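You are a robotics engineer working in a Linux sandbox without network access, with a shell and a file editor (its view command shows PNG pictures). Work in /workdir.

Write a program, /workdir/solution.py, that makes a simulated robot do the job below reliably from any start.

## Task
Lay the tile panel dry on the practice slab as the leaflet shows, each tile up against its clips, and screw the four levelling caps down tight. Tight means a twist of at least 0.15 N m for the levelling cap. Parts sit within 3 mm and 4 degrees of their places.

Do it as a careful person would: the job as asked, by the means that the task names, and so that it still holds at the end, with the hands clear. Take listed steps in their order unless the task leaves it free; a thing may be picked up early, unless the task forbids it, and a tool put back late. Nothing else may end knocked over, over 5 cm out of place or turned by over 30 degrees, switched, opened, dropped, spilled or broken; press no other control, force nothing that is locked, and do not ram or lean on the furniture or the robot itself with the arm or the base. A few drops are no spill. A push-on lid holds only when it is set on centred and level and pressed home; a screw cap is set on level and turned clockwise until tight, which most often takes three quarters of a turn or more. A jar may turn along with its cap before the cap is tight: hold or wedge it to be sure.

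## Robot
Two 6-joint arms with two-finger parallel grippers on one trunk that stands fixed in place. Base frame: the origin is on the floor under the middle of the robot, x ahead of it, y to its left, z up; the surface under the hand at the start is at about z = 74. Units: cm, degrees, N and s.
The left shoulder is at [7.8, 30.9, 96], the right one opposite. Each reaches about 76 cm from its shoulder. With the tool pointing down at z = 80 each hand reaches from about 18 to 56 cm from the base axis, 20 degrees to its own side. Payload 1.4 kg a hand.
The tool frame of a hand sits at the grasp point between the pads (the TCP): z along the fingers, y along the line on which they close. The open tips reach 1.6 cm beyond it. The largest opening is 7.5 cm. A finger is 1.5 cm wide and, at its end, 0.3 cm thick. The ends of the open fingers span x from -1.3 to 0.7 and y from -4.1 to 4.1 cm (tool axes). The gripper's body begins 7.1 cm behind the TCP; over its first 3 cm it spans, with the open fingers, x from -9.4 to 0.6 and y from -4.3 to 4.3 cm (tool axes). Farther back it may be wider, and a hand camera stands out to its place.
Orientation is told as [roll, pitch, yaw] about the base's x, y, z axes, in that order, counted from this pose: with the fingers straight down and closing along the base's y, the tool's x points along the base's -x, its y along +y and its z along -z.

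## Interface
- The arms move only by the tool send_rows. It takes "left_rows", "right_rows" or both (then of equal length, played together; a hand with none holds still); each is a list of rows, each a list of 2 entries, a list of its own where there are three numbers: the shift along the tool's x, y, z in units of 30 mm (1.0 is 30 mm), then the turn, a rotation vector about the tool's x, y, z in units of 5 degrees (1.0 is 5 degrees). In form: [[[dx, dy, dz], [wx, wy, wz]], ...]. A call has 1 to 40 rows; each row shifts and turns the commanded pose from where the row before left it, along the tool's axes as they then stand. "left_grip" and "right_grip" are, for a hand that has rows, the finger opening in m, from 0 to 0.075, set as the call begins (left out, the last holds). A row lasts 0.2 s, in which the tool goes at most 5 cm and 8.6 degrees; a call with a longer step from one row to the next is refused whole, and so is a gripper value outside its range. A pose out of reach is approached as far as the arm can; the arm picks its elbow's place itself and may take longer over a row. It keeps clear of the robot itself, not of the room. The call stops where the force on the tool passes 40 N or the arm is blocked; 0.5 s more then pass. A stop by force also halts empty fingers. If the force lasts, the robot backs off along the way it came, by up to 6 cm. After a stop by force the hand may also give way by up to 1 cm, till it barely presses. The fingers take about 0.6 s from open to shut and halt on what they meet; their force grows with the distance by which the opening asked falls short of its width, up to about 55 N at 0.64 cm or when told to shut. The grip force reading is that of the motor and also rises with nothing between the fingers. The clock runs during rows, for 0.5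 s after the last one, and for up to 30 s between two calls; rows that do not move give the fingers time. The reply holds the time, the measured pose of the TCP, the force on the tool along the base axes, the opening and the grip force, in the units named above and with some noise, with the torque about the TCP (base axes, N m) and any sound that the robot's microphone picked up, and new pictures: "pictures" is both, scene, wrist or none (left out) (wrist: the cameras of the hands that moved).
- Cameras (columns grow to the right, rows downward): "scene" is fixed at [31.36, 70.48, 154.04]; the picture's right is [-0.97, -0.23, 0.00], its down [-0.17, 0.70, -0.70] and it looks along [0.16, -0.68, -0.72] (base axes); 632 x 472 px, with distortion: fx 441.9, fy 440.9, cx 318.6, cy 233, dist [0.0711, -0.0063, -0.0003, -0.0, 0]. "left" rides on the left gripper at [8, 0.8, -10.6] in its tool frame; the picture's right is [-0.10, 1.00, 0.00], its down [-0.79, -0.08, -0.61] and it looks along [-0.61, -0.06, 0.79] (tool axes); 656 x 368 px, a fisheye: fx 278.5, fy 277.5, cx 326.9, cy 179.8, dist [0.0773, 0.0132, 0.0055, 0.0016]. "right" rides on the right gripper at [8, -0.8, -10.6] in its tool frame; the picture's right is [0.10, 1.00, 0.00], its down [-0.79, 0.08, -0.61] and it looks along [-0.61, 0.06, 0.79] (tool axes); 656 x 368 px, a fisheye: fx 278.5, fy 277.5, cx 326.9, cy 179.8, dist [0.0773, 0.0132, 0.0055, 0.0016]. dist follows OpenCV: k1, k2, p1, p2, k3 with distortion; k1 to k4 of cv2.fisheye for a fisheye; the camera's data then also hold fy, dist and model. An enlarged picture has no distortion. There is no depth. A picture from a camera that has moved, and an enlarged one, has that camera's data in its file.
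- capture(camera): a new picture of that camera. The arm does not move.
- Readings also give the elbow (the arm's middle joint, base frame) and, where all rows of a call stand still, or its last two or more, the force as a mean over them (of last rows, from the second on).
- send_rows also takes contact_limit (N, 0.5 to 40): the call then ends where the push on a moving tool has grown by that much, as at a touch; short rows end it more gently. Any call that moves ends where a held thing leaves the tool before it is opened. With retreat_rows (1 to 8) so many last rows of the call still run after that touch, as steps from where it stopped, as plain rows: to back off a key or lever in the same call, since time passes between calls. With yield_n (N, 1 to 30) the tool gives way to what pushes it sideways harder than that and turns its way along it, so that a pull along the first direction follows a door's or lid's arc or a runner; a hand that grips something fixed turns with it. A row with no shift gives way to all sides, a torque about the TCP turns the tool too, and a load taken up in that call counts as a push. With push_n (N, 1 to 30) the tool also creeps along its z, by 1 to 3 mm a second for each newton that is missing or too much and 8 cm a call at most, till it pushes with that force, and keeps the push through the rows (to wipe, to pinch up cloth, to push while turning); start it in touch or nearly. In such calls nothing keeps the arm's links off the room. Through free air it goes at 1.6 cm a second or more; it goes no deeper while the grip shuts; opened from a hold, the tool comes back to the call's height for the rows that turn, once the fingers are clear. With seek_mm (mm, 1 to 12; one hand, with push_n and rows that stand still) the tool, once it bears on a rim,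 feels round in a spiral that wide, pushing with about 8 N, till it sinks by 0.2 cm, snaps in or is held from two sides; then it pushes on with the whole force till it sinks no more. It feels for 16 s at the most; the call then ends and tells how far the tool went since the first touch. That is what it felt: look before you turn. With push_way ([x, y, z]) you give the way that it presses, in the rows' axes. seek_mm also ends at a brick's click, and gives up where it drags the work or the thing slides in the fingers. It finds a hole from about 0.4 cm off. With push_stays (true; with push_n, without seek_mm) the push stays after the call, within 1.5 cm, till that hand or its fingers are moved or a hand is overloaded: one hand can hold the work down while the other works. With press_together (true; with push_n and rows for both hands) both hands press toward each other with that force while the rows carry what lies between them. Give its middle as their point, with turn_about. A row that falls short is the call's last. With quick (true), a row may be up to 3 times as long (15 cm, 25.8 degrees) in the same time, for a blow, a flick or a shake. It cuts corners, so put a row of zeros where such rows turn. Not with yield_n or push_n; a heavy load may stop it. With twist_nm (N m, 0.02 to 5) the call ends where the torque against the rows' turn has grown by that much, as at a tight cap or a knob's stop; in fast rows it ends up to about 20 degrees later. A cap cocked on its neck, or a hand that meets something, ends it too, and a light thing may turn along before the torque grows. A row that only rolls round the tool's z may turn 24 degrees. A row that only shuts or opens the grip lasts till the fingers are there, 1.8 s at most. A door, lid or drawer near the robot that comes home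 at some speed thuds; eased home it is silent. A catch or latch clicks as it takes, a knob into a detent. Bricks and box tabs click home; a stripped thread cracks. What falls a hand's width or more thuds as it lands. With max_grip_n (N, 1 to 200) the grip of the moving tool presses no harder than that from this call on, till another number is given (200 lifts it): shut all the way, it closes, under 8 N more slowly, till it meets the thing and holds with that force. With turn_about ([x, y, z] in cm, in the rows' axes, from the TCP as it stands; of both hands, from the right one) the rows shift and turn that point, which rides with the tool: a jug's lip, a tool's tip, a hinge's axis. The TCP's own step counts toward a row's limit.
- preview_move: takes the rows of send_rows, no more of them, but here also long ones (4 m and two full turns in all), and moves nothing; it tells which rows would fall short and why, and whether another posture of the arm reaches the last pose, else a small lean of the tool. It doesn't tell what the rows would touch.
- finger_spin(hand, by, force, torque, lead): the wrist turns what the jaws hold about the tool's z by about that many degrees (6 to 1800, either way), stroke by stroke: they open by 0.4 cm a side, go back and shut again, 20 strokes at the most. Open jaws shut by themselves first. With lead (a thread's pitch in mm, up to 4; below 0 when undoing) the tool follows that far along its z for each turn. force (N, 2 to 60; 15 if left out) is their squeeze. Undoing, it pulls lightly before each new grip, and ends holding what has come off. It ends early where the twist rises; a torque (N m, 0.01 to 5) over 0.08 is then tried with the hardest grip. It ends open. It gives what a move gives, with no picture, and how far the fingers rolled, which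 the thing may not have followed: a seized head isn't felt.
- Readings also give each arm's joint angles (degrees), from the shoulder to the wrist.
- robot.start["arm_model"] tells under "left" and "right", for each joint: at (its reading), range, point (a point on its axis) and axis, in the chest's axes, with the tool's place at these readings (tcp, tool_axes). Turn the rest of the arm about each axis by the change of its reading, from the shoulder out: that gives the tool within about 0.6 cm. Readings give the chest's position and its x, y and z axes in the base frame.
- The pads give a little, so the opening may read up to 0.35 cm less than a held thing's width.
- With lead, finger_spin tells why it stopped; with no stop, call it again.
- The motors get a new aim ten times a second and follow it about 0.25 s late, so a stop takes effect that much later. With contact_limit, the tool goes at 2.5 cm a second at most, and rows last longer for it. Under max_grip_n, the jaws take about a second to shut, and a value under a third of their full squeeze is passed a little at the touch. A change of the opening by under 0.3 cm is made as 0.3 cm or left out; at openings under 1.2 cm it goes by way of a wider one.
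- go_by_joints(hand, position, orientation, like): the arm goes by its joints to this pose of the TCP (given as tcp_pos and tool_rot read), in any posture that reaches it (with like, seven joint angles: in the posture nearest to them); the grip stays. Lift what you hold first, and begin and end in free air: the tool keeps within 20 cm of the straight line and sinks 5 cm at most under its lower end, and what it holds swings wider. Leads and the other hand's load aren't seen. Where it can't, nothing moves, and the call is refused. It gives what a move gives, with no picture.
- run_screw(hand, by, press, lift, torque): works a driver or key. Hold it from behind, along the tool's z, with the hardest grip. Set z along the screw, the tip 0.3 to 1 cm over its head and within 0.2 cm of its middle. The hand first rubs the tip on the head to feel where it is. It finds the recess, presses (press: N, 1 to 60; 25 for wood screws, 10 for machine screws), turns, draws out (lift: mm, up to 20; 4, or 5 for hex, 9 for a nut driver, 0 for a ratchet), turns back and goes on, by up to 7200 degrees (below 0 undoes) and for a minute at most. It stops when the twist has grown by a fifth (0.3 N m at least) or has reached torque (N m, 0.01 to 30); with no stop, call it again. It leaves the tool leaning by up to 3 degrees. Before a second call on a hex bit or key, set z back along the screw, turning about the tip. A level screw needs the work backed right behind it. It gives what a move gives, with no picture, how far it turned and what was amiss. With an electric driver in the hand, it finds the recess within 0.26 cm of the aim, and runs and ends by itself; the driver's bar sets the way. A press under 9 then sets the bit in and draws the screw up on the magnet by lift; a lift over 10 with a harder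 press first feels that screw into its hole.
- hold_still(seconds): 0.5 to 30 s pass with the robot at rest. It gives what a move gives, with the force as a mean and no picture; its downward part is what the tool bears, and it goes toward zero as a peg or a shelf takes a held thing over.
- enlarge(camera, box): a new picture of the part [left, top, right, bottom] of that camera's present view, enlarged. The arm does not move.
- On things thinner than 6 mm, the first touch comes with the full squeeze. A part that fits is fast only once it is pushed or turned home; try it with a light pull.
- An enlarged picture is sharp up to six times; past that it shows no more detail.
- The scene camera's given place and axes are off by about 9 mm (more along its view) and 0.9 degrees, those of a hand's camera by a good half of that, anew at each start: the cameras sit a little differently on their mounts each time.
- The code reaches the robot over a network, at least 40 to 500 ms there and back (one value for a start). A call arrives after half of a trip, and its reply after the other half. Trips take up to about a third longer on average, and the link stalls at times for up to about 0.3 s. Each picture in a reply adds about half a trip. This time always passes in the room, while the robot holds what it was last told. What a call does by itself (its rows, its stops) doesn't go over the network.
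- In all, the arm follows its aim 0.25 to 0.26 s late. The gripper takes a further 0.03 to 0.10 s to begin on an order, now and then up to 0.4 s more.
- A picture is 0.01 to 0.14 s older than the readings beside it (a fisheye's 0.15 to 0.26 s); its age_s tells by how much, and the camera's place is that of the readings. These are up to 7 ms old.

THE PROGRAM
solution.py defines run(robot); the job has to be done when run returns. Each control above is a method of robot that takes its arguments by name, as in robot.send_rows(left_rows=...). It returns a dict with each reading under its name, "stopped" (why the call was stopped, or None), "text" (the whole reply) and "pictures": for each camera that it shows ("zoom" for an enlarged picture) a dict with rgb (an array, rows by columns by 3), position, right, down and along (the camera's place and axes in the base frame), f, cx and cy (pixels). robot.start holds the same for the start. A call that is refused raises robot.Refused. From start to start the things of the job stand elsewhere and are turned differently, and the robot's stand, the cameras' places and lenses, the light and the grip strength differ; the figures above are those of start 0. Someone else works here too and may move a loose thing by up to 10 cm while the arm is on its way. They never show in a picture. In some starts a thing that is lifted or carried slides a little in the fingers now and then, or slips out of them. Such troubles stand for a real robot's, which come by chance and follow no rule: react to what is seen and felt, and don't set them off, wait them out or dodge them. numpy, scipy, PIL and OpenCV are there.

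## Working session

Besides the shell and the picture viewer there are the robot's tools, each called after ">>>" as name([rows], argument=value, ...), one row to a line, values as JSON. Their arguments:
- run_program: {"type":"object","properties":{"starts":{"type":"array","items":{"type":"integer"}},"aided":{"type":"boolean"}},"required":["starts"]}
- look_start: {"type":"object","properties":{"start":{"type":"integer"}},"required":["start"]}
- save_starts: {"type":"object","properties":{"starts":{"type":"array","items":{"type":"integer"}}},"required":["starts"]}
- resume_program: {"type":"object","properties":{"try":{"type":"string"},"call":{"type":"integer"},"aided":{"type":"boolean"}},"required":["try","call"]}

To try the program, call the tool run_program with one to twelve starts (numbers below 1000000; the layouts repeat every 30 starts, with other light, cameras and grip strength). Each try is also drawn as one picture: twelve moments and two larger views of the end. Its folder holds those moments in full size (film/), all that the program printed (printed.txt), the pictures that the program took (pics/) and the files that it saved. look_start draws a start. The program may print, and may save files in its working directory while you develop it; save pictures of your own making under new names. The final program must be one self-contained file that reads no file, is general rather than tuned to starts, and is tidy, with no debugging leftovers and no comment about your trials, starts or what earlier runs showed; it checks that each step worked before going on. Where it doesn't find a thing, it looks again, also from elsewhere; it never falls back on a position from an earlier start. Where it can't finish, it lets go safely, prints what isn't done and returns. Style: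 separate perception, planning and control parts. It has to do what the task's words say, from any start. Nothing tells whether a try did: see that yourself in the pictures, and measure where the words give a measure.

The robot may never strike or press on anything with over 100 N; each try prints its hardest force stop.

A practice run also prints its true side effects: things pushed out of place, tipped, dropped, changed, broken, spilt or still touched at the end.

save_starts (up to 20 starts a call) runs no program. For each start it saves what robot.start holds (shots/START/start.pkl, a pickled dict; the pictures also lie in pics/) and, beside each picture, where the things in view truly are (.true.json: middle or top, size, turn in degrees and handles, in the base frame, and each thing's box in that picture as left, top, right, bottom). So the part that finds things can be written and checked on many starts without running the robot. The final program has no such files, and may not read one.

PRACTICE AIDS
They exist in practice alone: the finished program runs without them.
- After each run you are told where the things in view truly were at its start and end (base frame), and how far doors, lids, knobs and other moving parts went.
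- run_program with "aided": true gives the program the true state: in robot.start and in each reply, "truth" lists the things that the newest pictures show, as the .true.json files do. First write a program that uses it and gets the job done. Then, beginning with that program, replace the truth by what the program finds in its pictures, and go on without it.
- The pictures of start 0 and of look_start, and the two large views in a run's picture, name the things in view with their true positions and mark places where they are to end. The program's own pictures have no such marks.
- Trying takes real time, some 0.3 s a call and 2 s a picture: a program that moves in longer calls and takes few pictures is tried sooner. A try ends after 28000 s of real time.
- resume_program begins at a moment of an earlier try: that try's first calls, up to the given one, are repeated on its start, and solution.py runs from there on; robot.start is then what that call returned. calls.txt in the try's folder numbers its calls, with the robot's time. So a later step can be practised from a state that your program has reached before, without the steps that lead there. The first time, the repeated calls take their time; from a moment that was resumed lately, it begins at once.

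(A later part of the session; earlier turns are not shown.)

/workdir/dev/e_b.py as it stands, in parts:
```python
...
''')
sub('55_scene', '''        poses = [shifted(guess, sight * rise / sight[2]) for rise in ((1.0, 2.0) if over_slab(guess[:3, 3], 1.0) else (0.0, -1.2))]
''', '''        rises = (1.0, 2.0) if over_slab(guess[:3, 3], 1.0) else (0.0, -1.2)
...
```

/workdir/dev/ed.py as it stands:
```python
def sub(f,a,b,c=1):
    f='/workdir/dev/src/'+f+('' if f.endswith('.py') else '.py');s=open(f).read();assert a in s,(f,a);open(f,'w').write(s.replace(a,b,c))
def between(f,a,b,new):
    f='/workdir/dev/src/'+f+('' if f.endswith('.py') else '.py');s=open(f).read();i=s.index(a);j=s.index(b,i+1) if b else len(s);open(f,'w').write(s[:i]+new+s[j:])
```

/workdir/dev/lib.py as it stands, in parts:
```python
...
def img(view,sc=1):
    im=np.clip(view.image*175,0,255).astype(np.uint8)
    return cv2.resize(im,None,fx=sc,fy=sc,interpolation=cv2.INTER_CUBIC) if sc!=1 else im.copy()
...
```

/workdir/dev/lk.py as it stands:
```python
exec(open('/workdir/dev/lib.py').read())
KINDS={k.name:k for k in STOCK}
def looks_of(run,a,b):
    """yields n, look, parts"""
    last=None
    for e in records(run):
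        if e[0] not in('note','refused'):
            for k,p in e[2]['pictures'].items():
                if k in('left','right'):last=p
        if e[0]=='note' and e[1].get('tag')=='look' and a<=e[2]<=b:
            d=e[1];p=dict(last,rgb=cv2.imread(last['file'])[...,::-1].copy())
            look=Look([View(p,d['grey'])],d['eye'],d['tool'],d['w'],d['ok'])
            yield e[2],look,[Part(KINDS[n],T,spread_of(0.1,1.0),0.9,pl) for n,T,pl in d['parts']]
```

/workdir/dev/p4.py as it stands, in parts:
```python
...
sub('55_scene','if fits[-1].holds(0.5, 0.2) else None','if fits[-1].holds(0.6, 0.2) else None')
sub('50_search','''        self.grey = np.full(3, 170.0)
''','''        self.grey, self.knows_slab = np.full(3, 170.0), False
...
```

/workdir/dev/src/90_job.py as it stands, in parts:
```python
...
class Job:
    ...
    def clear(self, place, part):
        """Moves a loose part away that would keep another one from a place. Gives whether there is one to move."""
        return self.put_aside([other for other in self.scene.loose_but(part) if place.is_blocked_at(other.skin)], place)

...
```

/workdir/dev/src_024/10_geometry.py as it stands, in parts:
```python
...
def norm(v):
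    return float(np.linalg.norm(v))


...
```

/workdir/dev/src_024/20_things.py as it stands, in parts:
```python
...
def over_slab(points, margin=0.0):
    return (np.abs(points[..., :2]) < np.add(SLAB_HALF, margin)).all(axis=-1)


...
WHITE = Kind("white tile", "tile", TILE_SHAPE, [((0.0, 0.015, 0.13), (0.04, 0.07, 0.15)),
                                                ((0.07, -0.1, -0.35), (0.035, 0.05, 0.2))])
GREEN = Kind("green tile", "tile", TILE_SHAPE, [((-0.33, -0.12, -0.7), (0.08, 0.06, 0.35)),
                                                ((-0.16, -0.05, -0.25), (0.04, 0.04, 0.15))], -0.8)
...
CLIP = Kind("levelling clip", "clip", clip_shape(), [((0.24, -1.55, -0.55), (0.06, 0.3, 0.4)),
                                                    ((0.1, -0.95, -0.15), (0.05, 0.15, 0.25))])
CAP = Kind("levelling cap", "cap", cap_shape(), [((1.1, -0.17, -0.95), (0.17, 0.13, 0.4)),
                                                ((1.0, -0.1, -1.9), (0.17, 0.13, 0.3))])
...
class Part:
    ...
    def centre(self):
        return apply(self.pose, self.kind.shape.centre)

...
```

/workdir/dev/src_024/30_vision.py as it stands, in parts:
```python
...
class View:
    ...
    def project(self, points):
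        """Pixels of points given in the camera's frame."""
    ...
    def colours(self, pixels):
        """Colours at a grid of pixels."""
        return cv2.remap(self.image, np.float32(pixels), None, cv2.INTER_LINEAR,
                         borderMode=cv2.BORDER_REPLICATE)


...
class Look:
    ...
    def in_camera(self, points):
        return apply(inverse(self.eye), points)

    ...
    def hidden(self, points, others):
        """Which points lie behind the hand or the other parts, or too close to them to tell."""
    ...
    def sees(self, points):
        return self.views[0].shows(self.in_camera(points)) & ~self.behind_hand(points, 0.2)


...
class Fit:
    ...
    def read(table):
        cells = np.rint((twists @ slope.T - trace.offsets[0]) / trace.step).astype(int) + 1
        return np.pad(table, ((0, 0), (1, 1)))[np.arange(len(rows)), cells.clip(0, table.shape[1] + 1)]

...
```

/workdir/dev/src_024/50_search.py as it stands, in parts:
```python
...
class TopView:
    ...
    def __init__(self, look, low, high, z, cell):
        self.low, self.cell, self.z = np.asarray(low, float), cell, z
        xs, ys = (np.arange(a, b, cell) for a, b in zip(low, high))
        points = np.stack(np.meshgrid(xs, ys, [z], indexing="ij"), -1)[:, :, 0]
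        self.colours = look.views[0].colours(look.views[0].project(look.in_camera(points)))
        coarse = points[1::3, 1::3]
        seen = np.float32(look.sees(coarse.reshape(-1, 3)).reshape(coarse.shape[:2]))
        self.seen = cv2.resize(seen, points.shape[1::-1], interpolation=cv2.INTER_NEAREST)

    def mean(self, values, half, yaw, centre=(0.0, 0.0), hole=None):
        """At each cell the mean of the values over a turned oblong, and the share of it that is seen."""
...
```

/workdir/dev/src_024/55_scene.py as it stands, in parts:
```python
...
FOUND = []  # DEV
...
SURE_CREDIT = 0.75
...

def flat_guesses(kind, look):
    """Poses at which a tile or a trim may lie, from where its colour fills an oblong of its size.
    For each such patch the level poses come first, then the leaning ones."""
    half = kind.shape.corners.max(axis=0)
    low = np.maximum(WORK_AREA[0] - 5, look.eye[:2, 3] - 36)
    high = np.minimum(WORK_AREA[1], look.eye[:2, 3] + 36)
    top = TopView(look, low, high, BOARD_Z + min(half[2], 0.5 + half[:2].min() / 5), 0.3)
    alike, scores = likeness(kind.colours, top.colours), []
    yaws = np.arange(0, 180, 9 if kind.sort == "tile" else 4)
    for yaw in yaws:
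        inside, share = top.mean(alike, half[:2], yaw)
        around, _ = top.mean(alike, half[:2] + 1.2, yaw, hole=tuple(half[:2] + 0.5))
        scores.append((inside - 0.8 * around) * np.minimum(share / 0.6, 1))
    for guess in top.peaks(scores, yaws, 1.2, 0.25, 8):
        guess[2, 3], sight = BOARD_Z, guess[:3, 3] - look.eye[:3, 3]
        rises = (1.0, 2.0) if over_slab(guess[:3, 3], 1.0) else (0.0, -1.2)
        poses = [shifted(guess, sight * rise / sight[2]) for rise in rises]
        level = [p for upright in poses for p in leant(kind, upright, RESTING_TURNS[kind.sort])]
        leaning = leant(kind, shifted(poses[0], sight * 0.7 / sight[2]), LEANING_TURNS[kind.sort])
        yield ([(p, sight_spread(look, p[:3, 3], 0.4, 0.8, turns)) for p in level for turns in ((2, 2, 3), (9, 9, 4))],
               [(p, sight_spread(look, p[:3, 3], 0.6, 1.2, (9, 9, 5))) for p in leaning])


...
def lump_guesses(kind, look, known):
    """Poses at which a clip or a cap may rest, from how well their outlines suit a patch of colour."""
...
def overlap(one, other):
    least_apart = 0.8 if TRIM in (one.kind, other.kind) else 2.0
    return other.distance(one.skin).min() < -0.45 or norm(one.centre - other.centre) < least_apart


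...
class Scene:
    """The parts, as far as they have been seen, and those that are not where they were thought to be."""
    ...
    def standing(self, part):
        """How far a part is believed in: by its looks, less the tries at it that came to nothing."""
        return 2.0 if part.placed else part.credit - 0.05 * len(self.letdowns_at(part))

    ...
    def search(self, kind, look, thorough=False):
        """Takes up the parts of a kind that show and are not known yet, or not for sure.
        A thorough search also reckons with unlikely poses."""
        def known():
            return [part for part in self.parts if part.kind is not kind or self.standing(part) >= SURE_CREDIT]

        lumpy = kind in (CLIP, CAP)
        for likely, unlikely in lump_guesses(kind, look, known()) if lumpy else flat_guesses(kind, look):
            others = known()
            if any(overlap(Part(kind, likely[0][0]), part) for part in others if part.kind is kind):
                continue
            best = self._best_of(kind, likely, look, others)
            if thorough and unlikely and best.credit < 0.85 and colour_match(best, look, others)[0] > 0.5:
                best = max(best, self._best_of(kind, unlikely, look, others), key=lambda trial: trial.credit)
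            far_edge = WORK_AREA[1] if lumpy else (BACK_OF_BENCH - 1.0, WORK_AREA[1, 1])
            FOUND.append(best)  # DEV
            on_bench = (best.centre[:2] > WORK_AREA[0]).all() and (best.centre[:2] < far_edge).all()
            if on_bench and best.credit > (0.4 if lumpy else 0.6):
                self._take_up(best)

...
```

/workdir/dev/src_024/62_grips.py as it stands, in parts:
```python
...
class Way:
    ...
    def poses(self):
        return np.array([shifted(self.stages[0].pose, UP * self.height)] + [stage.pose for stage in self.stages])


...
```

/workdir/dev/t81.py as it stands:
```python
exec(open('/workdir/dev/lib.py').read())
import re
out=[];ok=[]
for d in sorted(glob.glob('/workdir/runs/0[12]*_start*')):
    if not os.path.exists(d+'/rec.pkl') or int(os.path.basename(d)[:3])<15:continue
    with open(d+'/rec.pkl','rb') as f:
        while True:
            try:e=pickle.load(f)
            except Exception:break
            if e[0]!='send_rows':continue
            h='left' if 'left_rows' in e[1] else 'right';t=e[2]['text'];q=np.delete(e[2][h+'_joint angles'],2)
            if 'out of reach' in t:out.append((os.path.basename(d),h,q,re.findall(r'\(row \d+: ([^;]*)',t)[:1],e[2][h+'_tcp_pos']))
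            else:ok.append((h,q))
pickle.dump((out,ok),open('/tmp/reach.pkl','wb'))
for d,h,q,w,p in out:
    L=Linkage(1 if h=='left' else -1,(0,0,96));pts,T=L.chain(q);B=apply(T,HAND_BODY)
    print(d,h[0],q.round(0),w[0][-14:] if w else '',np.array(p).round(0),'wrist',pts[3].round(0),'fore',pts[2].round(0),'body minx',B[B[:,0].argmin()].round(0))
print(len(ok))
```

View /tmp/mz.png

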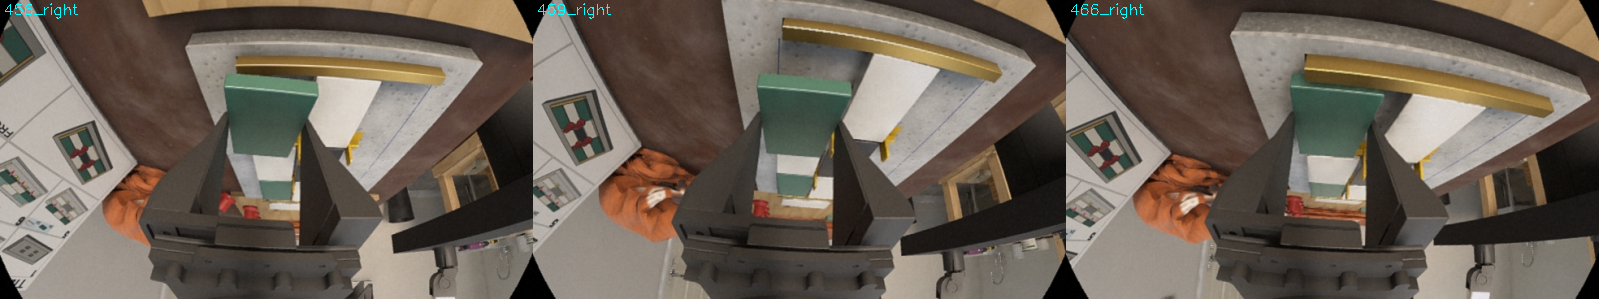

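```bash
cd /workdir/dev; cat > t82.py <<'E'
exec(open('/workdir/dev/lk.py').read())
cases=[('024_start19',453,466,GREEN,(1.3,11.9,1.5)),('024_start0',988,1000,WHITE,(-4.5,13.6,1.5)),('024_start24',1022,1040,CAP,(1.6,7.6,3.8))]
ims=[]
for run,a,b,kind,true in cases:
    print(run)
    for i,(n,look,parts) in enumerate(looks_of(run,a,b)):
        sc=Scene();sc.parts=[p for p in parts if p.placed or p.kind is not kind or not over_slab(p.centre)];FOUND.clear();t=time.time()
        sc.search(kind,look,True)
        print(n,look.anchored,'%.1fs'%(time.time()-t),[(p.centre.round(1).tolist(),round(float(p.credit),2)) for p in FOUND if norm(p.centre[:2]-true[:2])<6],'took',[p.centre.round(1).tolist() for p in sc.parts if p.kind is kind and not p.placed and over_slab(p.centre)])
        if i<3:ims.append(cv2.resize(img(look.views[0]),(533,299)))
cv2.imwrite('/tmp/mz.png',np.vstack([np.hstack(ims[i:i+3]) for i in range(0,len(ims),3)])[...,::-1])
E
python3 t82.py
```

```text
024_start19
454 True 0.5s [([2.3, 12.7, 1.3], 0.49)] took []
456 True 0.4s [] took []
458 True 0.5s [([2.2, 12.9, 1.5], 0.41)] took []
460 True 0.3s [] took []
463 True 0.3s [] took []
465 True 0.5s [([2.4, 12.8, 1.2], 0.6)] took []
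024_start0
990 True 1.4s [] took []
992 True 1.5s [] took [[-5.5, 0.3, 0.6]]
994 True 1.0s [([-3.5, 13.1, 1.4], 0.38)] took []
996 True 1.1s [([-3.2, 12.4, 0.9], 0.41)] took []
999 True 2.2s [([-7.9, 13.8, 1.3], 0.34)] took [[9.1, 12.8, 1.2]]
024_start24
1023 True 0.0s [] took []
1025 True 0.0s [] took []
1028 True 0.0s [] took []
1030 True 0.0s [] took []
1034 True 0.0s [] took []
1036 True 0.0s [] took []
1038 True 0.0s [] took []
1040 True 0.1s [] took []
```

View /tmp/mz.png

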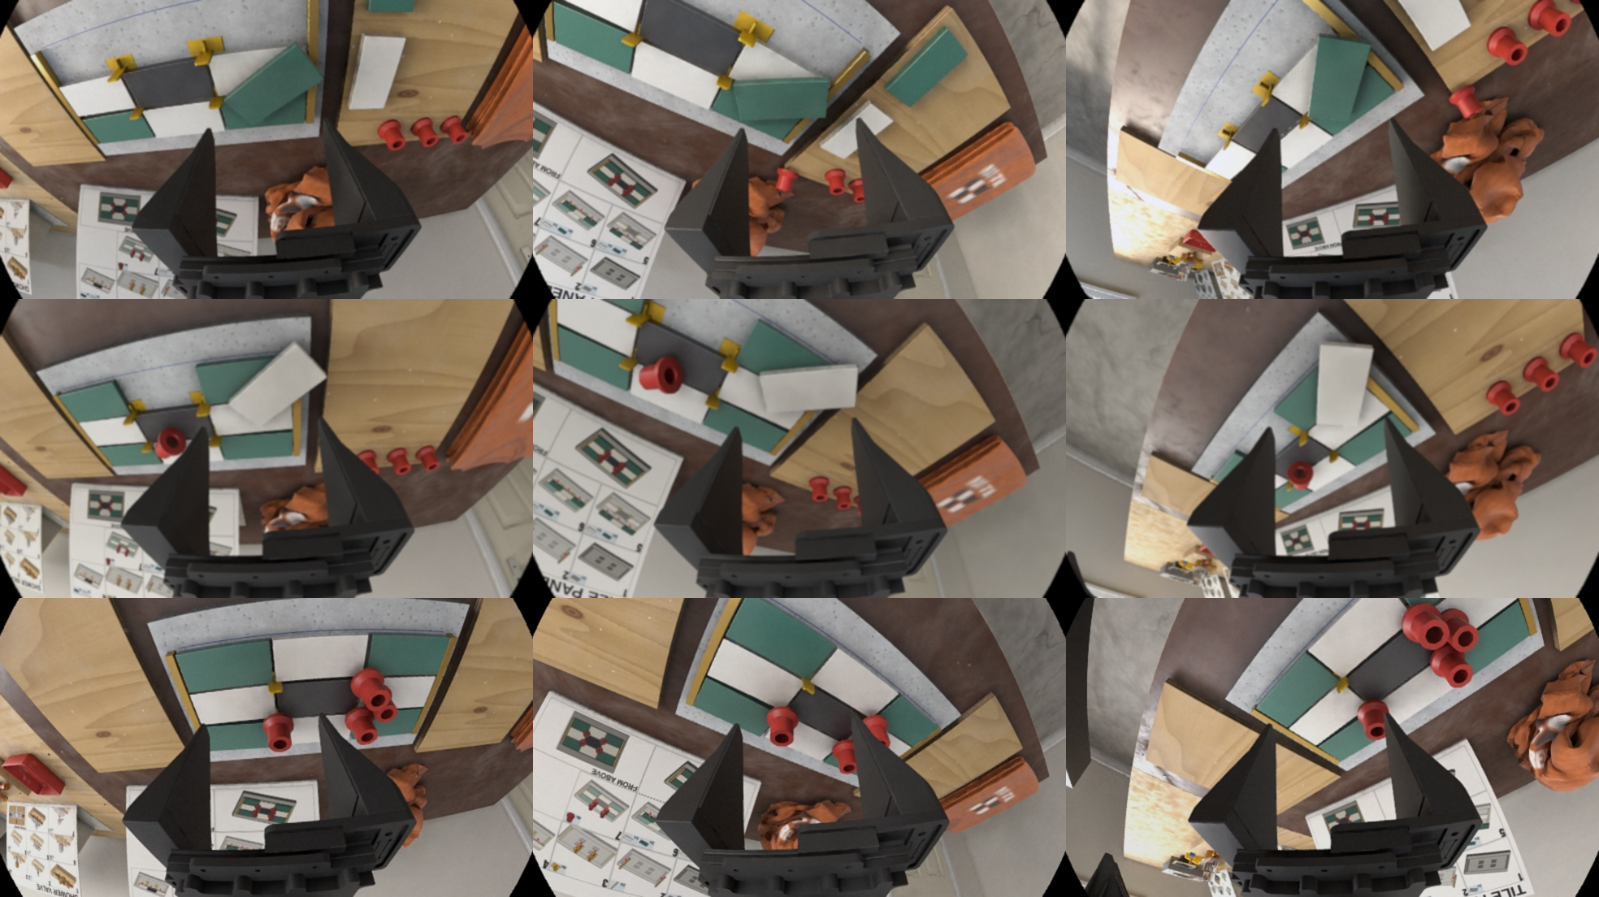

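```bash
cd /workdir/dev; PYTHONPATH=. python3 - <<'E'
from ed import *
sub('50_search','''        points = np.stack(np.meshgrid(xs, ys, [z], indexing="ij"), -1)[:, :, 0]
        self.colours = look.views[0].colours(look.views[0].project(look.in_camera(points)))
        coarse = points[1::3, 1::3]
        seen = np.float32(look.sees(coarse.reshape(-1, 3)).reshape(coarse.shape[:2]))
        self.seen = cv2.resize(seen, points.shape[1::-1], interpolation=cv2.INTER_NEAREST)
''','''        self.points = np.stack(np.meshgrid(xs, ys, [z], indexing="ij"), -1)[:, :, 0]
        self.colours = look.views[0].colours(look.views[0].project(look.in_camera(self.points)))
        self.seen = self.where(look.sees)

    def where(self, test):
        """A rough map of the cells whose points pass a test."""
        coarse = self.points[1::3, 1::3]
        passed = np.float32(test(coarse.reshape(-1, 3)).reshape(coarse.shape[:2]))
        return cv2.resize(passed, self.points.shape[1::-1], interpolation=cv2.INTER_NEAREST)
''')
sub('55_scene','''def flat_guesses(kind, look):
    """Poses at which a tile or a trim may lie, from where its colour fills an oblong of its size.
    For each such patch the level poses come first, then the leaning ones."""''','''def flat_guesses(kind, look, laid):
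    """Poses at which a tile or a trim may lie, from where its colour fills an oblong of its size.
    For each such patch the level poses come first, then the leaning ones.
    Where laid parts account for that colour, it tells little either way."""''')
sub('55_scene','''    yaws = np.arange(0, 180, 9 if kind.sort == "tile" else 4)
    for yaw in yaws:
        inside, share = top.mean(alike, half[:2], yaw)
        around, _ = top.mean(alike, half[:2] + 1.2,''','''    fresh = alike * top.where(lambda points: ~look.hidden(points, laid)) if laid else alike
    yaws = np.arange(0, 180, 9 if kind.sort == "tile" else 4)
    for yaw in yaws:
        inside, share = top.mean((alike + fresh) / 2, half[:2], yaw)
        around, _ = top.mean(fresh, half[:2] + 1.2,''')
sub('55_scene','''        A thorough search also reckons with unlikely poses."""
        def known():
            return [part for part in self.parts if part.kind is not kind or self.standing(part) >= SURE_CREDIT]

        lumpy = kind in (CLIP, CAP)
        for likely, unlikely in lump_guesses(kind, look, known()) if lumpy else flat_guesses(kind, look):
            others = known()
            if any(overlap(Part(kind, likely[0][0]), part) for part in others if part.kind is kind):
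                continue
''','''        A thorough search also reckons with unlikely poses, and with a part that lies on laid ones of its kind."""
        def known():
            return [part for part in self.parts if part.kind is not kind or self.standing(part) >= SURE_CREDIT]

        lumpy, laid = kind in (CLIP, CAP), [part for part in self.parts if thorough and part.placed and part.kind is kind]
        for likely, unlikely in lump_guesses(kind, look, known()) if lumpy else flat_guesses(kind, look, laid):
            others = known()
            if all(any(overlap(Part(kind, guess), part) for part in others if part.kind is kind)
                   for guess, _ in (likely if laid else likely[:1])):
                continue
''')
E
python3 t82.py
```

```text
024_start19
454 True 0.6s [([1.8, 11.5, 1.5], 0.69)] took [[1.8, 11.5, 1.5]]
456 True 0.8s [([1.4, 11.4, 1.8], 0.87)] took []
458 True 0.7s [([1.7, 11.6, 1.1], 0.7)] took []
460 True 0.9s [([1.2, 11.4, 2.4], 0.69)] took [[1.2, 11.4, 2.4]]
463 True 0.9s [([1.3, 11.3, 1.7], 0.76)] took [[1.3, 11.3, 1.7]]
465 True 0.6s [([1.6, 11.1, 2.6], 0.56)] took []
024_start0
990 True 2.8s [([-4.3, 13.7, 1.5], 0.71), ([-7.2, 15.0, 1.4], 0.29)] took [[-4.3, 13.7, 1.5]]
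992 True 2.9s [([-4.5, 13.6, 1.5], 0.9)] took [[-4.5, 13.6, 1.5]]
994 True 2.8s [([-4.5, 13.6, 1.5], 0.84)] took [[-4.5, 13.6, 1.5]]
996 True 2.6s [([-4.4, 13.6, 1.5], 0.82), ([-8.2, 14.6, 1.4], -0.0)] took [[-4.4, 13.6, 1.5]]
999 True 2.7s [([-4.4, 13.6, 1.5], 0.7), ([-7.8, 13.7, 0.6], 0.38)] took [[-4.4, 13.6, 1.5]]
024_start24
1023 True 0.0s [] took []
1025 True 0.0s [] took []
1028 True 0.0s [] took []
1030 True 0.0s [] took []
1034 True 0.0s [] took []
1036 True 0.0s [] took []
1038 True 0.0s [] took []
1040 True 0.1s [] took []
```

```bash
cd /workdir/dev; cat src/40_arm_model.py; python3 t81.py 2>&1 | cut -c1-200 | tail -60
```

```text
# =============================================================================
# Perception: where an arm really is, learnt from its pictures of the slab and of its own fingers
# =============================================================================

UPPER_ARM, FOREARM, ELBOW_BEND = 26.4, math.hypot(6.0, 24.5), math.degrees(math.atan2(6.0, 24.5))
SHOULDER_OFFSET, WRIST_LINK, TOOL_OFFSET = 2.0, 7.4, np.array([4.4, 0.0, 16.63])
LOWEST_JOINTS = np.array([-148.0, -88.0, 31.0, -88.0, 2.0, -118.0])
HIGHEST_JOINTS = np.array([72.0, 118.0, 175.0, 88.0, 178.0, 118.0])


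class Linkage:
    """An arm's joints as its motors tell them, in the robot's base frame.
    barred lists the postures that the robot has not let it take."""

    def __init__(self, side, chest):
        self.side, self.barred = side, []
        self.shoulder = np.asarray(chest) + (6.0, 30.0 * side, 0.0)
        self.flange = np.array([[1, 0, 0], [0, 0, -side], [0, side, 0]], float)

    def chain(self, joints):
        """The points of shoulder, elbow, forearm's end and wrist, and the tool's pose."""
        swing = turn(UP * -self.side * joints[0])
        pitches = np.radians(np.cumsum(joints[1:4]) - (0, ELBOW_BEND, 0))
        links = np.stack([np.sin(pitches), np.zeros(3), np.cos(pitches)], 1) * [[UPPER_ARM], [FOREARM], [WRIST_LINK]]
        points = self.shoulder + np.cumsum(np.vstack([X_AXIS * SHOULDER_OFFSET, links]), axis=0) @ swing.T
        rotation = (swing @ turn(Y_AXIS * sum(joints[1:4])) @ turn(X_AXIS * -self.side * joints[4])
                    @ turn(Y_AXIS * joints[5]) @ self.flange)
        return points, pose(points[3] + rotation @ TOOL_OFFSET, rotation)

    def tool(self, joints):
        return self.chain(joints)[1]

    def joints(self, tools):
        """The joint angles for poses of the tool. Beyond reach the elbow's angle runs out of range."""
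        x, y, z = np.moveaxis(tools[..., :3, 3] - tools[..., :3, :3] @ TOOL_OFFSET - self.shoulder, -1, 0)
        swing = np.arctan2(y, x)
        east, north, up = np.moveaxis(tools[..., :3, :3], (-2, -1), (0, 1))
        outward, sideways = east * np.cos(swing) + north * np.sin(swing), north * np.cos(swing) - east * np.sin(swing)
        roll = np.arccos(np.clip(-self.side * sideways[2], -1, 1))
        pitch = np.arctan2(outward[2], up[2]) % (2 * np.pi)
        across = outward * np.cos(pitch) - up * np.sin(pitch)
        out = np.hypot(x, y) - SHOULDER_OFFSET - WRIST_LINK * np.sin(pitch)
        rise = z - WRIST_LINK * np.cos(pitch)
        cosine = (out * out + rise * rise - UPPER_ARM ** 2 - FOREARM ** 2) / (2 * UPPER_ARM * FOREARM)
        bend = np.arccos(np.clip(cosine, -1, 1))
        lift = np.arctan2(out, rise) - np.arctan2(FOREARM * np.sin(bend), UPPER_ARM + FOREARM * np.cos(bend))
        elbow = bend + math.radians(ELBOW_BEND)
        overreach, spin = 2 * np.maximum(0, cosine - 1), self.side * np.arctan2(across[1], across[0])
        return np.degrees(np.stack([-self.side * swing, lift, elbow - overreach, pitch - lift - elbow, roll, spin], -1))

    def levers(self, joints):
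        """The lever with which the hand's weight turns each joint."""
        points, tool = self.chain(joints)
        weight = points[3] + 7.0 * tool[:3, 2]
        swing = turn(UP * -self.side * joints[0])
        out = (weight - points[:3]) @ swing[:, 0]
        aside = self.side * (weight - points[3]) @ swing[:, 1]
        return np.array([0.0, out[0] - 40.0, out[1] - 25.0, out[2], aside, 0.0])


class Calibration:
    """A Kalman filter over the errors of one arm: where its readings put the tool in the work frame.

    The state holds the joints' offsets, their play, their sag under the hand's weight, the shift
    and lean of the whole arm, the camera's seat on the hand, and a passing rest in the joints and
    in the tool's position that fades as the arm moves on.
    """

    OFFSET, PLAY, SAG, MOUNT, SEAT = (slice(i, i + 6) for i in range(0, 30, 6))
    REST, JOINT_REST, TOOL_REST = slice(30, 39), slice(30, 36), slice(36, 39)
    REST_SIGMAS = np.array([0.09, 0.02, 0.02, 0.08, 0.04, 0.05, 0.025, 0.025, 0.025])

    def __init__(self, linkage, camera_in_tool):
        self.linkage, self.camera_in_tool = linkage, camera_in_tool
        self.base = pose((0, 0, -SLAB_Z_IN_BASE))
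        self.state = np.zeros(39)
        self.state[self.OFFSET] = (0, 0.8, -0.3, 0, 0, 0)
        self.state[self.PLAY] = (0.22, 0.06, 0.02, 0.05, 0.15, 0.13)
        self.state[self.SAG] = (0, 0.004, 0, 0.045, 0.02, 0)
        self.state[self.MOUNT] = (0, 0, -0.4, 0, -0.9, 0)
        self.spread = np.diag(np.concatenate([
            (2.6, 1.0, 1.0, 2.2, 2.0, 2.5), [0.04] * 6, (1e-4, 0.008, 0.008, 0.02, 0.03, 1e-4),
            (2.5, 2.5, 0.5, 0.3, 0.5, 1e-4), [0.6] * 3, [0.45] * 3, self.REST_SIGMAS]) ** 2)

    def _true_joints(self, joints, slack, state):
        return (joints + state[self.OFFSET] + state[self.JOINT_REST] - state[self.PLAY] * slack
                + state[self.SAG] * self.linkage.levers(joints))

    def _mount(self, state):
        shoulder = pose(self.linkage.shoulder)
        return shifted(self.base @ moved(shoulder, state[self.MOUNT]) @ inverse(shoulder), state[self.TOOL_REST])

    def tool(self, joints, slack, state=None):
        """The tool's pose for these readings; slack tells, from -1 to 1, which way each joint trails."""
        state = self.state if state is None else state
        return self._mount(state) @ self.linkage.tool(self._true_joints(joints, slack, state))

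    def camera(self, state=None):
        """The camera's pose in the tool frame."""
        return moved(self.camera_in_tool, (self.state if state is None else state)[self.SEAT])

    def rough_joints(self, tools):
        return self.linkage.joints(inverse(self._mount(self.state)) @ tools) - self.state[self.OFFSET]

    def joints(self, tool):
        """The readings at which the tool stands at this pose, with each joint amid its play."""
        rough = self.rough_joints(tool)
        return 2 * rough + self.state[self.OFFSET] - self._true_joints(rough, 0.0, self.state)

    @property
    def shoulder(self):
        return apply(self.base, self.linkage.shoulder)

    @property
    def play(self):
        return np.maximum(self.state[self.PLAY], 0.01)

    def travel(self, change):
        """Lets the passing rest fade after the joints have turned by that much."""
        fade = np.ones(39)
        fade[self.JOINT_REST] = np.exp(-0.05 - np.abs(change) / 1.5)
        fade[self.TOOL_REST] = math.exp(-0.02 - np.abs(change).max() / 20)
        self.state *= fade
        self.spread *= np.outer(fade, fade)
        self.spread[self.REST, self.REST] += np.diag((1 - fade[self.REST] ** 2) * self.REST_SIGMAS ** 2)

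    def unsettle(self, factor):
        self.spread[self.REST, self.REST] += np.diag(self.REST_SIGMAS ** 2) * factor

    def learn(self, shows, measure, doubt):
        """Learns from a fit. shows(state) is the pose at which a thing should be seen;
        measure(pose, spread) fits it, or gives None; doubt is the spread of one picture alone."""
        slope, expected = derivative(shows, self.state), shows(self.state)
        spread = slope @ self.spread @ slope.T + doubt
        fit = measure(expected, spread)
        if fit is None:
            return None
        misfit = twist_between(expected, fit.pose)
        surprise = misfit @ np.linalg.solve(spread, misfit) / 20
        if surprise > 1:
            self.unsettle(surprise)
            spread = slope @ self.spread @ slope.T + doubt * surprise
        gain = self.spread @ slope.T @ np.linalg.inv(spread)
        self.state = self.state + gain @ misfit
        self.state += gain @ (slope @ gain @ misfit - twist_between(expected, shows(self.state)))
        self.spread = self.spread - gain @ (spread - fit.spread) @ gain.T
        return fit
016_start1 l [ 34.  58.  57.  54.  69. -60.] m this posture [47. -1. 81.] wrist [48.  1. 98.] fore [ 47.   2. 105.] body minx [42. -6. 91.]
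016_start11 r [ 75.  58.  59.  35. 101. -16.] e robot's body [24. 23. 82.] wrist [19. 21. 98.] fore [ 18.  17. 105.] body minx [14. 22. 99.]
016_start11 r [ 76.  56.  58.  39. 101. -15.] e robot's body [24. 23. 84.] wrist [ 19.  21. 100.] fore [ 18.  17. 106.] body minx [ 14.  21. 101.]
016_start11 r [ 77.  55.  56.  42. 102. -14.] e robot's body [23. 23. 85.] wrist [ 18.  21. 101.] fore [ 17.  17. 108.] body minx [ 13.  22. 103.]
016_start11 r [ 78.  55.  54.  44. 102. -14.] e robot's body [22. 23. 86.] wrist [ 17.  21. 102.] fore [ 16.  18. 109.] body minx [ 12.  22. 104.]
016_start11 r [ 75.  58.  60.  36. 100. -17.] e robot's body [25. 22. 81.] wrist [20. 20. 97.] fore [ 19.  17. 104.] body minx [15. 21. 99.]
016_start11 r [ 76.  56.  57.  41. 101. -16.] e robot's body [24. 23. 84.] wrist [ 19.  20. 100.] fore [ 18.  17. 107.] body minx [ 14.  21. 101.]
016_start11 r [ 76.  56.  54.  44. 101. -15.] e robot's body [23. 23. 85.] wrist [ 18.  21. 101.] fore [ 18.  18. 108.] body minx [ 13.  22. 102.]
016_start11 r [ 77.  57.  53.  45. 101. -14.] e robot's body [23. 23. 85.] wrist [ 18.  21. 101.] fore [ 17.  18. 108.] body minx [ 13.  22. 103.]
016_start11 r [ 75.  58.  58.  37. 100. -16.] e robot's body [25. 23. 81.] wrist [20. 21. 97.] fore [ 19.  17. 104.] body minx [15. 21. 99.]
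016_start11 r [ 76.  56.  56.  42. 101. -15.] e robot's body [24. 23. 84.] wrist [ 19.  21. 100.] fore [ 18.  17. 107.] body minx [ 14.  21. 101.]
016_start11 r [ 77.  56.  55.  44. 102. -15.] e robot's body [23. 23. 85.] wrist [ 18.  21. 101.] fore [ 17.  18. 108.] body minx [ 13.  22. 103.]
016_start11 r [ 77.  56.  54.  45. 102. -14.] e robot's body [23. 23. 85.] wrist [ 18.  21. 102.] fore [ 17.  18. 108.] body minx [ 13.  22. 103.]
016_start19 l [  5.   1. 130.  31.  92.   5.]  the other arm [34. 27. 87.] wrist [ 33.  27. 104.] fore [ 31.  28. 111.] body minx [21. 29. 95.]
016_start19 r [ 58.  63.  45.  49. 113.  52.]  the other arm [39. 17. 83.] wrist [34. 15. 99.] fore [ 33.  13. 106.] body minx [24. 18. 87.]
016_start19 l [ 20.  24. 127.  -6.  81.  27.] m this posture [42. 12. 80.] wrist [38. 18. 96.] fore [ 34.  20. 102.] body minx [27. 13. 86.]
017_start48 l [ 48.  47.  72.  44. 110.  46.] m this posture [42. -5. 83.] wrist [ 38.  -5. 100.] fore [ 37.  -4. 107.] body minx [27. -3. 89.]
018_start65 r [28. 49. 75. 29. 92.  8.] m this posture [52. -6. 81.] wrist [49. -7. 98.] fore [ 46.  -9. 105.] body minx [38. -9. 87.]
019_start105 l [ 19.  43.  96.  -7.  77. -10.] m this posture [57.  9. 82.] wrist [49. 15. 96.] fore [ 44.  17. 101.] body minx [43. 17. 81.]
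020_start126 r [32. 49. 84. -1. 99.  8.] m this posture [57. -1. 82.] wrist [48. -4. 96.] fore [ 43.  -7. 101.] body minx [41. -4. 82.]
020_start131 l [ 34. -15. 160.  18.  98. -60.] e robot's body [25. 25. 82.] wrist [19. 21. 98.] fore [ 18.  22. 105.] body minx [14. 20. 98.]
020_start131 l [ 32. -24. 159.  29.  99. -33.] e robot's body [22. 26. 84.] wrist [ 19.  22. 100.] fore [ 17.  23. 107.] body minx [12. 34. 93.]
020_start131 l [ 23. -28. 158.  34.  87. -50.] e robot's body [22. 26. 84.] wrist [ 19.  24. 101.] fore [ 17.  25. 108.] body minx [ 14.  25. 102.]
020_start131 l [ 22. -27. 166.  18.  78. -69.] e robot's body [24. 24. 82.] wrist [19. 25. 98.] fore [ 16.  26. 105.] body minx [13. 24. 99.]
020_start131 l [ 22. -35. 162.  29.  80. -54.] e robot's body [22. 24. 84.] wrist [ 18.  25. 101.] fore [ 15.  26. 107.] body minx [ 13.  26. 101.]
020_start134 l [ 45.  70.  31.  49.  70. -29.] m this posture [ 46. -16.  84.] wrist [ 45. -10. 100.] fore [ 42.  -7. 107.] body minx [ 40.  -8. 101.]
020_start141 r [ 40.  -0. 153. -11. 115.  29.] e robot's body [ 32. -15.  83.] wrist [ 24. -15.  97.] fore [ 20. -18. 103.] body minx [ 16. -14.  84.]
021_start151 l [ 36.  45.  85.  20.  83. -11.] m this posture [47. -1. 81.] wrist [44.  2. 97.] fore [ 41.   5. 104.] body minx [36.  9. 86.]
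021_start154 l [ 43.  61.  48.  51.  68. -41.] m this posture [ 44. -10.  83.] wrist [ 45.  -6. 100.] fore [ 43.  -4. 107.] body minx [40. -6. 89.]
022_start186 r [ 32.  48.  84.  -0. 100.   9.] m this posture [57. -1. 83.] wrist [48. -4. 97.] fore [ 43.  -7. 102.] body minx [41. -4. 83.]
022_start186 r [ 32.  49.  85.  -2. 100.   9.] m this posture [57. -1. 82.] wrist [48. -4. 96.] fore [ 43.  -7. 101.] body minx [41. -4. 82.]
024_start221 l [ 36. -12. 159.  19. 101. -56.] e robot's body [25. 25. 82.] wrist [19. 20. 97.] fore [ 18.  21. 105.] body minx [14. 19. 98.]
024_start221 l [ 36. -21. 157.  29. 102. -35.] e robot's body [23. 25. 84.] wrist [ 19.  21. 100.] fore [ 17.  22. 107.] body minx [ 13.  21. 101.]
024_start221 l [ 27. -27. 162.  26.  88. -58.] e robot's body [23. 25. 83.] wrist [ 19.  24. 100.] fore [ 16.  25. 107.] body minx [ 13.  25. 100.]
024_start221 l [ 14. -31. 163.  28.  74. -76.] e robot's body [23. 25. 83.] wrist [ 19.  27. 100.] fore [ 16.  27. 107.] body minx [ 14.  26. 101.]
024_start221 l [ 14. -36. 160.  36.  78. -52.] e robot's body [22. 26. 85.] wrist [ 18.  27. 102.] fore [ 16.  28. 109.] body minx [13. 38. 92.]
024_start221 l [  -9.  -15.  166.   17.   53. -102.] e robot's body [24. 26. 80.] wrist [19. 32. 96.] fore [ 18.  32. 103.] body minx [14. 32. 97.]
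024_start221 l [ 27.  -4. 159.  16. 108.  -9.] e robot's body [22. 28. 79.] wrist [21. 22. 95.] fore [ 20.  23. 103.] body minx [ 9. 30. 89.]
024_start221 l [ 29.  -7. 157.  22. 108.  -7.] e robot's body [22. 28. 81.] wrist [21. 22. 97.] fore [ 20.  22. 104.] body minx [ 9. 30. 90.]
024_start221 l [ 29.  -7. 157.  22. 108.  -7.] e robot's body [22. 28. 81.] wrist [21. 22. 97.] fore [ 20.  22. 104.] body minx [ 9. 30. 90.]
024_start221 l [ 29.  -7. 157.  22. 108.  -7.] e robot's body [22. 28. 81.] wrist [21. 22. 97.] fore [ 20.  22. 104.] body minx [ 9. 30. 90.]
024_start221 l [ 32. -11. 144.  40. 100.  -6.] e robot's body [22. 24. 85.] wrist [ 23.  20. 102.] fore [ 22.  20. 109.] body minx [11. 28. 96.]
024_start221 l [ 34. -14. 140.  49. 101.  -4.] e robot's body [22. 23. 88.] wrist [ 22.  19. 105.] fore [ 22.  19. 112.] body minx [10. 27. 98.]
71161
```

```bash
cd /workdir/dev; cat src/70_arm.py
```

```text
# =============================================================================
# Control: moving a soft arm whose joints stick
# =============================================================================

ROW_SHIFT, ROW_TURN, MOST_ROWS = 3.0, 5.0, 40
OUT_OF_REACH = "out of reach"
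JOINT_STIFFNESS = np.array([0.7, 1.4, 1.4, 0.11, 0.11, 0.11])


def read_pose(reply, hand):
    rotation = Rotation.from_euler("xyz", reply[hand + "_tool_rot"], degrees=True).as_matrix()
    return pose(reply[hand + "_tcp_pos"], rotation @ FINGERS_DOWN)


def eased(count):
    """Shares of a way for that many rows, starting and ending gently."""
    speeds = np.minimum(np.minimum(np.arange(1, count + 1), np.arange(count, 0, -1)), 3)
    return np.cumsum(speeds) / speeds.sum()


class Stopped(Exception):
    """The robot has ended a move by itself: the hand met something, or lost what it held."""


class Lag:
    """By how many degrees each joint trails its command, learnt by a Kalman filter for each.

    The terms are a middle, the friction against either way, the growth of both with the lever of
    the hand's weight, and the sag under a load."""

    USUAL = [(0.03, -0.13, -0.38, 0.08, -0.03, 0.03), (0.35, 1.47, 0.9, 0.75, 0.7, 0.63),
             (0.0, -0.1, 0.0, 0.0, 0.35, 0.0), (0.0, 0.28, 0.0, 0.15, 0.0, 0.0), (1.0,) * 6]
    SIGMAS = [(0.1, 0.12, 0.22, 0.15, 0.07, 0.1), (0.05, 0.07, 0.1, 0.1, 0.05, 0.06),
              (0.0, 0.1, 0.25, 0.2, 0.15, 0.0), (0.0, 0.05, 0.2, 0.1, 0.05, 0.0), (0.35,) * 6]
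    SCATTER = np.array([0.12, 0.22, 0.33, 0.26, 0.13, 0.14])

    def __init__(self):
        self.weights = np.array(self.USUAL).T
        self.spread = np.array([np.diag(sigmas ** 2) for sigmas in np.array(self.SIGMAS).T])

    @staticmethod
    def terms(directions, levers, sag):
        return np.stack([np.ones(6), directions, levers / 10, directions * levers / 10, sag], 1)

    def lead(self, *state):
        return (self.weights * self.terms(*state)).sum(axis=1)

    def learn(self, trails, directions, levers, sag):
        terms = self.terms(directions, levers, sag)
        misfits = trails - (self.weights * terms).sum(axis=1)
        for j in np.flatnonzero(directions):
            shared = self.spread[j] @ terms[j]
            expected = terms[j] @ shared + self.SCATTER[j] ** 2
            gain = shared / max(expected, misfits[j] ** 2 / 6)
            self.weights[j] += gain * misfits[j]
            self.spread[j] -= np.outer(gain, shared)


class Arm:
    """One arm. It leads its commands by the joints' lag, and by what they give under a force.

    load is the weight in the hand and its point in the tool frame; bend is the part of the
    command that makes the tool press on something. The command is reckoned from the rows sent,
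    and drifts; reckoned counts the calls since it was last set outright."""

    def __init__(self, robot, hand):
        self.robot, self.hand, self.side = robot, hand, 1 if hand == "left" else -1
        start = robot.start
        self.linkage = Linkage(self.side, start["chest position"])
        self.eye = Eye(self.linkage, start["pictures"][hand], read_pose(start, hand))
        self.calibration, self.lag = self.eye.calibration, Lag()
        self.load, self.bend, self.came, self.reckoned = None, np.zeros(6), np.zeros(6), 0
        self.aim = read_pose(start, hand)
        self.joints, self.slack = self.linkage.joints(self.aim), np.zeros(6)
        self._take(start)
        self.goal = self.posture

    @property
    def tool(self):
        return self.calibration.tool(self.joints, self.slack)

    @property
    def posture(self):
        """The joints' readings without their play."""
        return self.joints - self.calibration.play * self.slack

    @property
    def command(self):
        return self.linkage.joints(self.aim)

    def _take(self, reply):
        """Takes up the readings of a reply; the joints and the tool's pose refine each other."""
        coarse = np.delete(reply[self.hand + "_joint angles"], 2)
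        weights = 1 / np.array([0.006] * 3 + [0.03] * 3)
        slope = derivative(self.linkage.tool, coarse) * weights[:, None]
        misfit = twist_between(self.linkage.tool(coarse), read_pose(reply, self.hand)) * weights
        joints = coarse + np.linalg.solve(slope.T @ slope + np.eye(6) / 0.03 ** 2, slope.T @ misfit)
        self.slack = np.clip(self.slack + (joints - self.joints) / self.calibration.play, -1, 1)
        self.calibration.travel(joints - self.joints)
        self.joints, self.opening = joints, reply[self.hand + "_grip_width"]
        self.force, self.moment = np.array(reply[self.hand + "_contact_force"]), np.array(reply[self.hand + "_moment"])  # DEV
        return reply

    def give(self, posture, force, point):
        """By how much the joints give when the tool exerts a force (N) at a point of its own frame."""
        slope = derivative(lambda joints: self.calibration.tool(joints, 0.0) @ pose(point), posture)
        return slope[:3].T @ np.degrees(force) / 100 / JOINT_STIFFNESS

    def _burden(self, posture):
        """The levers of the hand's weight, and the sag under the load."""
        sag = np.zeros(6) if self.load is None else self.give(posture, UP * self.load[0], self.load[1])
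        return self.linkage.levers(posture), sag

    def _rows(self, aims):
        rows = []
        for aim in aims:
            step = inverse(self.aim) @ aim
            shift, spin = step[:3, 3], turn_vector(step[:3, :3])
            parts = max(1, math.ceil(norm(shift) / 4.9), math.ceil(norm(spin) / 8.5))
            for i in range(parts):
                along = turn(spin * i / parts).T @ shift / parts
                rows.append([(along / ROW_SHIFT).tolist(), (spin / parts / ROW_TURN).tolist()])
            self.aim = aim
        return rows

    def send(self, commands, opening=None, **options):
        """Plays joint commands as rows. Gives the last reply."""
        self.came, self.reckoned = np.zeros(6), self.reckoned + 1
        rows = self._rows([self.linkage.tool(np.clip(command, LOWEST_JOINTS + 0.5, HIGHEST_JOINTS - 0.5))
                           for command in commands])
        if opening is not None:
            options[self.hand + "_grip"] = min(max(opening, 0.0), WIDEST_OPENING) / 100
        for first in range(0, len(rows), MOST_ROWS):
            options[self.hand + "_rows"] = rows[first:first + MOST_ROWS]
            try:
                reply = self._take(self.robot.send_rows(**options))
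                reason = reply["stopped"] or (OUT_OF_REACH in reply["text"] and OUT_OF_REACH)
            except self.robot.Refused as refusal:
                reason = f"refused: {refusal}"
            if reason:
                self.take_aim()
                raise Stopped(reason)
        return reply

    def _at_ease(self):
        """The command with which the arm stays where it is and presses on nothing."""
        return self.joints + self.lag.lead(np.zeros(6), *self._burden(self.joints))

    def set_command(self, joints):
        """Sets the command outright, to joint angles near the present ones. Gives whether the robot took it."""
        aim = self.linkage.tool(joints)
        angles = Rotation.from_matrix(aim[:3, :3] @ FINGERS_DOWN).as_euler("xyz", degrees=True)
        before = self.tool  # DEV
        try:
            self._take(self.robot.go_by_joints(hand=self.hand, like=np.insert(self.joints, 2, 0.0).tolist(),
                                               position=aim[:3, 3].tolist(), orientation=angles.tolist()))
        except self.robot.Refused:
            print("   refused")  # DEV
            return False
        REC.note(tag="sync", hand=self.hand, calls=self.reckoned, jump=twist_between(before, self.tool))  # DEV
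        self.aim, self.reckoned = aim, 0
        return True

    def take_aim(self):
        """Sets the command anew where the arm stands. The robot changes it by itself whenever either arm is stopped."""
        joints = np.clip(self._at_ease(), LOWEST_JOINTS + 3, HIGHEST_JOINTS - 3)
        if not any(self.set_command(joints + lift * np.array([0, -1, 0.5, 0, 0, 0])) for lift in (0.0, 0.5, 1.5, 3.0)):
            self.aim, self.reckoned = self.linkage.tool(self.joints), math.inf
        self.goal, self.bend = self.posture, np.zeros(6)

    def cancel_drift(self, calls):
        if self.reckoned >= calls:
            self.set_command(self.command)

    def relax(self):
        """Takes the push out of the arm, so that it stays put when it is freed."""
        self.send([self._at_ease()])
        self.goal, self.bend = self.posture, np.zeros(6)

    def follow(self, postures, speeds, opening=None, press=None, surge=0.0, **options):
        """Moves through the postures, to each at about so many cm a row. Gives the ways the joints last turned.

        press is a force and its point; it builds up on the way, and the arm then goes on from its
        last goal rather than from where it is, and so keeps its push. Between the first rows and
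        the last it presses harder by surge times that force. With a limit on their squeeze among the
        options, the jaws get to their opening before the arm sets out."""
        way = np.array([self.posture if press is None else self.goal, *postures])
        bend = np.zeros(6) if press is None else self.give(way[-1], *press)
        tools = [self.linkage.tool(posture) for posture in way]
        steps = [twist_between(a, b) for a, b in zip(tools, tools[1:])]
        lengths = np.cumsum([0.0] + [max(norm(step[:3]) / speed, norm(step[3:]) / min(4 * speed, 7.5), 1e-6)
                                     for step, speed in zip(steps, np.broadcast_to(speeds, len(steps)))])
        count = math.ceil(max(lengths[-1] + min(lengths[-1], 2), np.abs(bend - self.bend).max() / 0.8))
        shares = np.r_[0, eased(count)]
        timed = np.stack([np.interp(shares * lengths[-1], lengths, angles) for angles in way.T], 1)
        commands, directions, run = self._led(timed)
        commands += self.bend + np.outer(shares, bend - self.bend)
        for i in range(1, count if surge else 0):
            commands[i] += surge * min(i, count - i, 2) / 2 * self.give(timed[i], *press)
        try:
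            self.send([self.command, *commands] if "max_grip_n" in options else commands, opening, **options)
        except Stopped as stop:
            if str(stop) == OUT_OF_REACH and not options:
                self.linkage.barred.append(way[-1])
            raise
        self.goal, self.bend = way[-1], bend
        if press is None:
            self.slack = np.where(run > 1.5, directions, self.slack)
        REC.note(tag="follow", hand=self.hand, q=self.joints, cmd=self.command, goal=self.goal, dirs=directions, run=run, bend=bend, slack=self.slack, load=self.load, press=press, tool=self.tool)  # DEV
        return directions * (run > 1.0)

    def _led(self, timed):
        """Commands that lead each joint along its timed angles. Small turns back are left out."""
        ahead, directions, run = self.command - self.bend - timed[0], np.zeros(6), np.zeros(6)
        commands, held, burden = [], timed[0].copy(), self._burden(timed[-1])
        for i, posture in enumerate(timed[1:], 1):
            coming = np.sign(timed[i:] - timed[i - 1:-1])
            same_way = np.cumprod(coming == coming[0], axis=0).sum(axis=0)
            stretch = timed[i - 1 + same_way, np.arange(6)] - held
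            going = (np.abs(stretch) > 0.08) | (coming[0] == directions)
            going &= (posture - held) * coming[0] > 0
            run = np.where(going, np.where(coming[0] == directions, run, 0) + np.abs(posture - held), run)
            directions = np.where(going, coming[0], directions)
            ahead = np.where(going, self.lag.lead(directions, *burden) + self.calibration.play * directions, ahead)
            if i == 1:
                commands.append(held + ahead)
            held = np.where(going, posture, held)
            commands.append(held + ahead)
        return np.array(commands), directions, run

    def travel(self, postures, speeds, opening=None):
        """Moves through free air, so that the lag can be learnt once the arm has come to rest.
        If it ends far off, the command is not what it was reckoned to be."""
        self.came = self.follow(postures, speeds, opening)
        if norm(twist_between(self.linkage.tool(self.posture), self.linkage.tool(self.goal))[:3]) > 1.0:
            print("   far off", twist_between(self.linkage.tool(self.posture), self.linkage.tool(self.goal)))  # DEV
            self.take_aim()
            self.follow(postures[-1:], 1.0)

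    def glide(self, tools, speeds, opening=None, press=None, **options):
        """Moves the tool along straight lines through some poses."""
        postures, paces = [], []
        start = self.tool if press is None else self.calibration.tool(self.goal, 0.0)
        for a, b, speed in zip([start, *tools], tools, np.broadcast_to(speeds, len(tools))):
            twist = twist_between(a, b)
            count = 1 + int(max(norm(twist[:3]) / 1.5, norm(twist[3:]) / 5))
            postures += [self.calibration.joints(moved(a, twist * (i + 1) / count)) for i in range(count)]
            paces += [speed] * count
        self.follow(postures, paces, opening, press, **options)

    def grip(self, opening, **options):
        self.send([self.command], opening, **options)

    def picture(self):
        """A picture from the hand's camera once the arm has come to rest."""
        came, pictures = self.came, self.send([self.command], pictures="wrist")["pictures"]
        REC.note(tag="lag", hand=self.hand, trail=self.command - self.joints, came=came, burden=self._burden(self.joints), lead=self.lag.lead(came, *self._burden(self.joints)), weights=self.lag.weights.copy())  # DEV
        self.lag.learn(self.command - self.joints, came, *self._burden(self.joints))
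        return (pictures if self.hand in pictures else self.robot.capture(camera=self.hand)["pictures"])[self.hand]

    def look(self, closely=None):
        """Takes a picture and, if points are given, an enlarged one round them."""
        look = self.eye.look([self.picture()], self.joints, self.slack, self.opening)
        if closely is not None:
            self.enlarge(look, closely)
        return look

    def enlarge(self, look, points):
        wide = look.views[0]
        pixels = wide.project(look.in_camera(points))
        half = np.clip(np.ptp(pixels, axis=0).max() / 2 + 12, 60, 150)
        middle = np.clip((pixels.min(axis=0) + pixels.max(axis=0)) / 2, half, wide.size - half)
        box = [int(v) for v in (*(middle - half), *(middle + half))]
        look.views.append(View(self.robot.enlarge(camera=self.hand, box=box)["pictures"]["zoom"], self.eye.grey))
```

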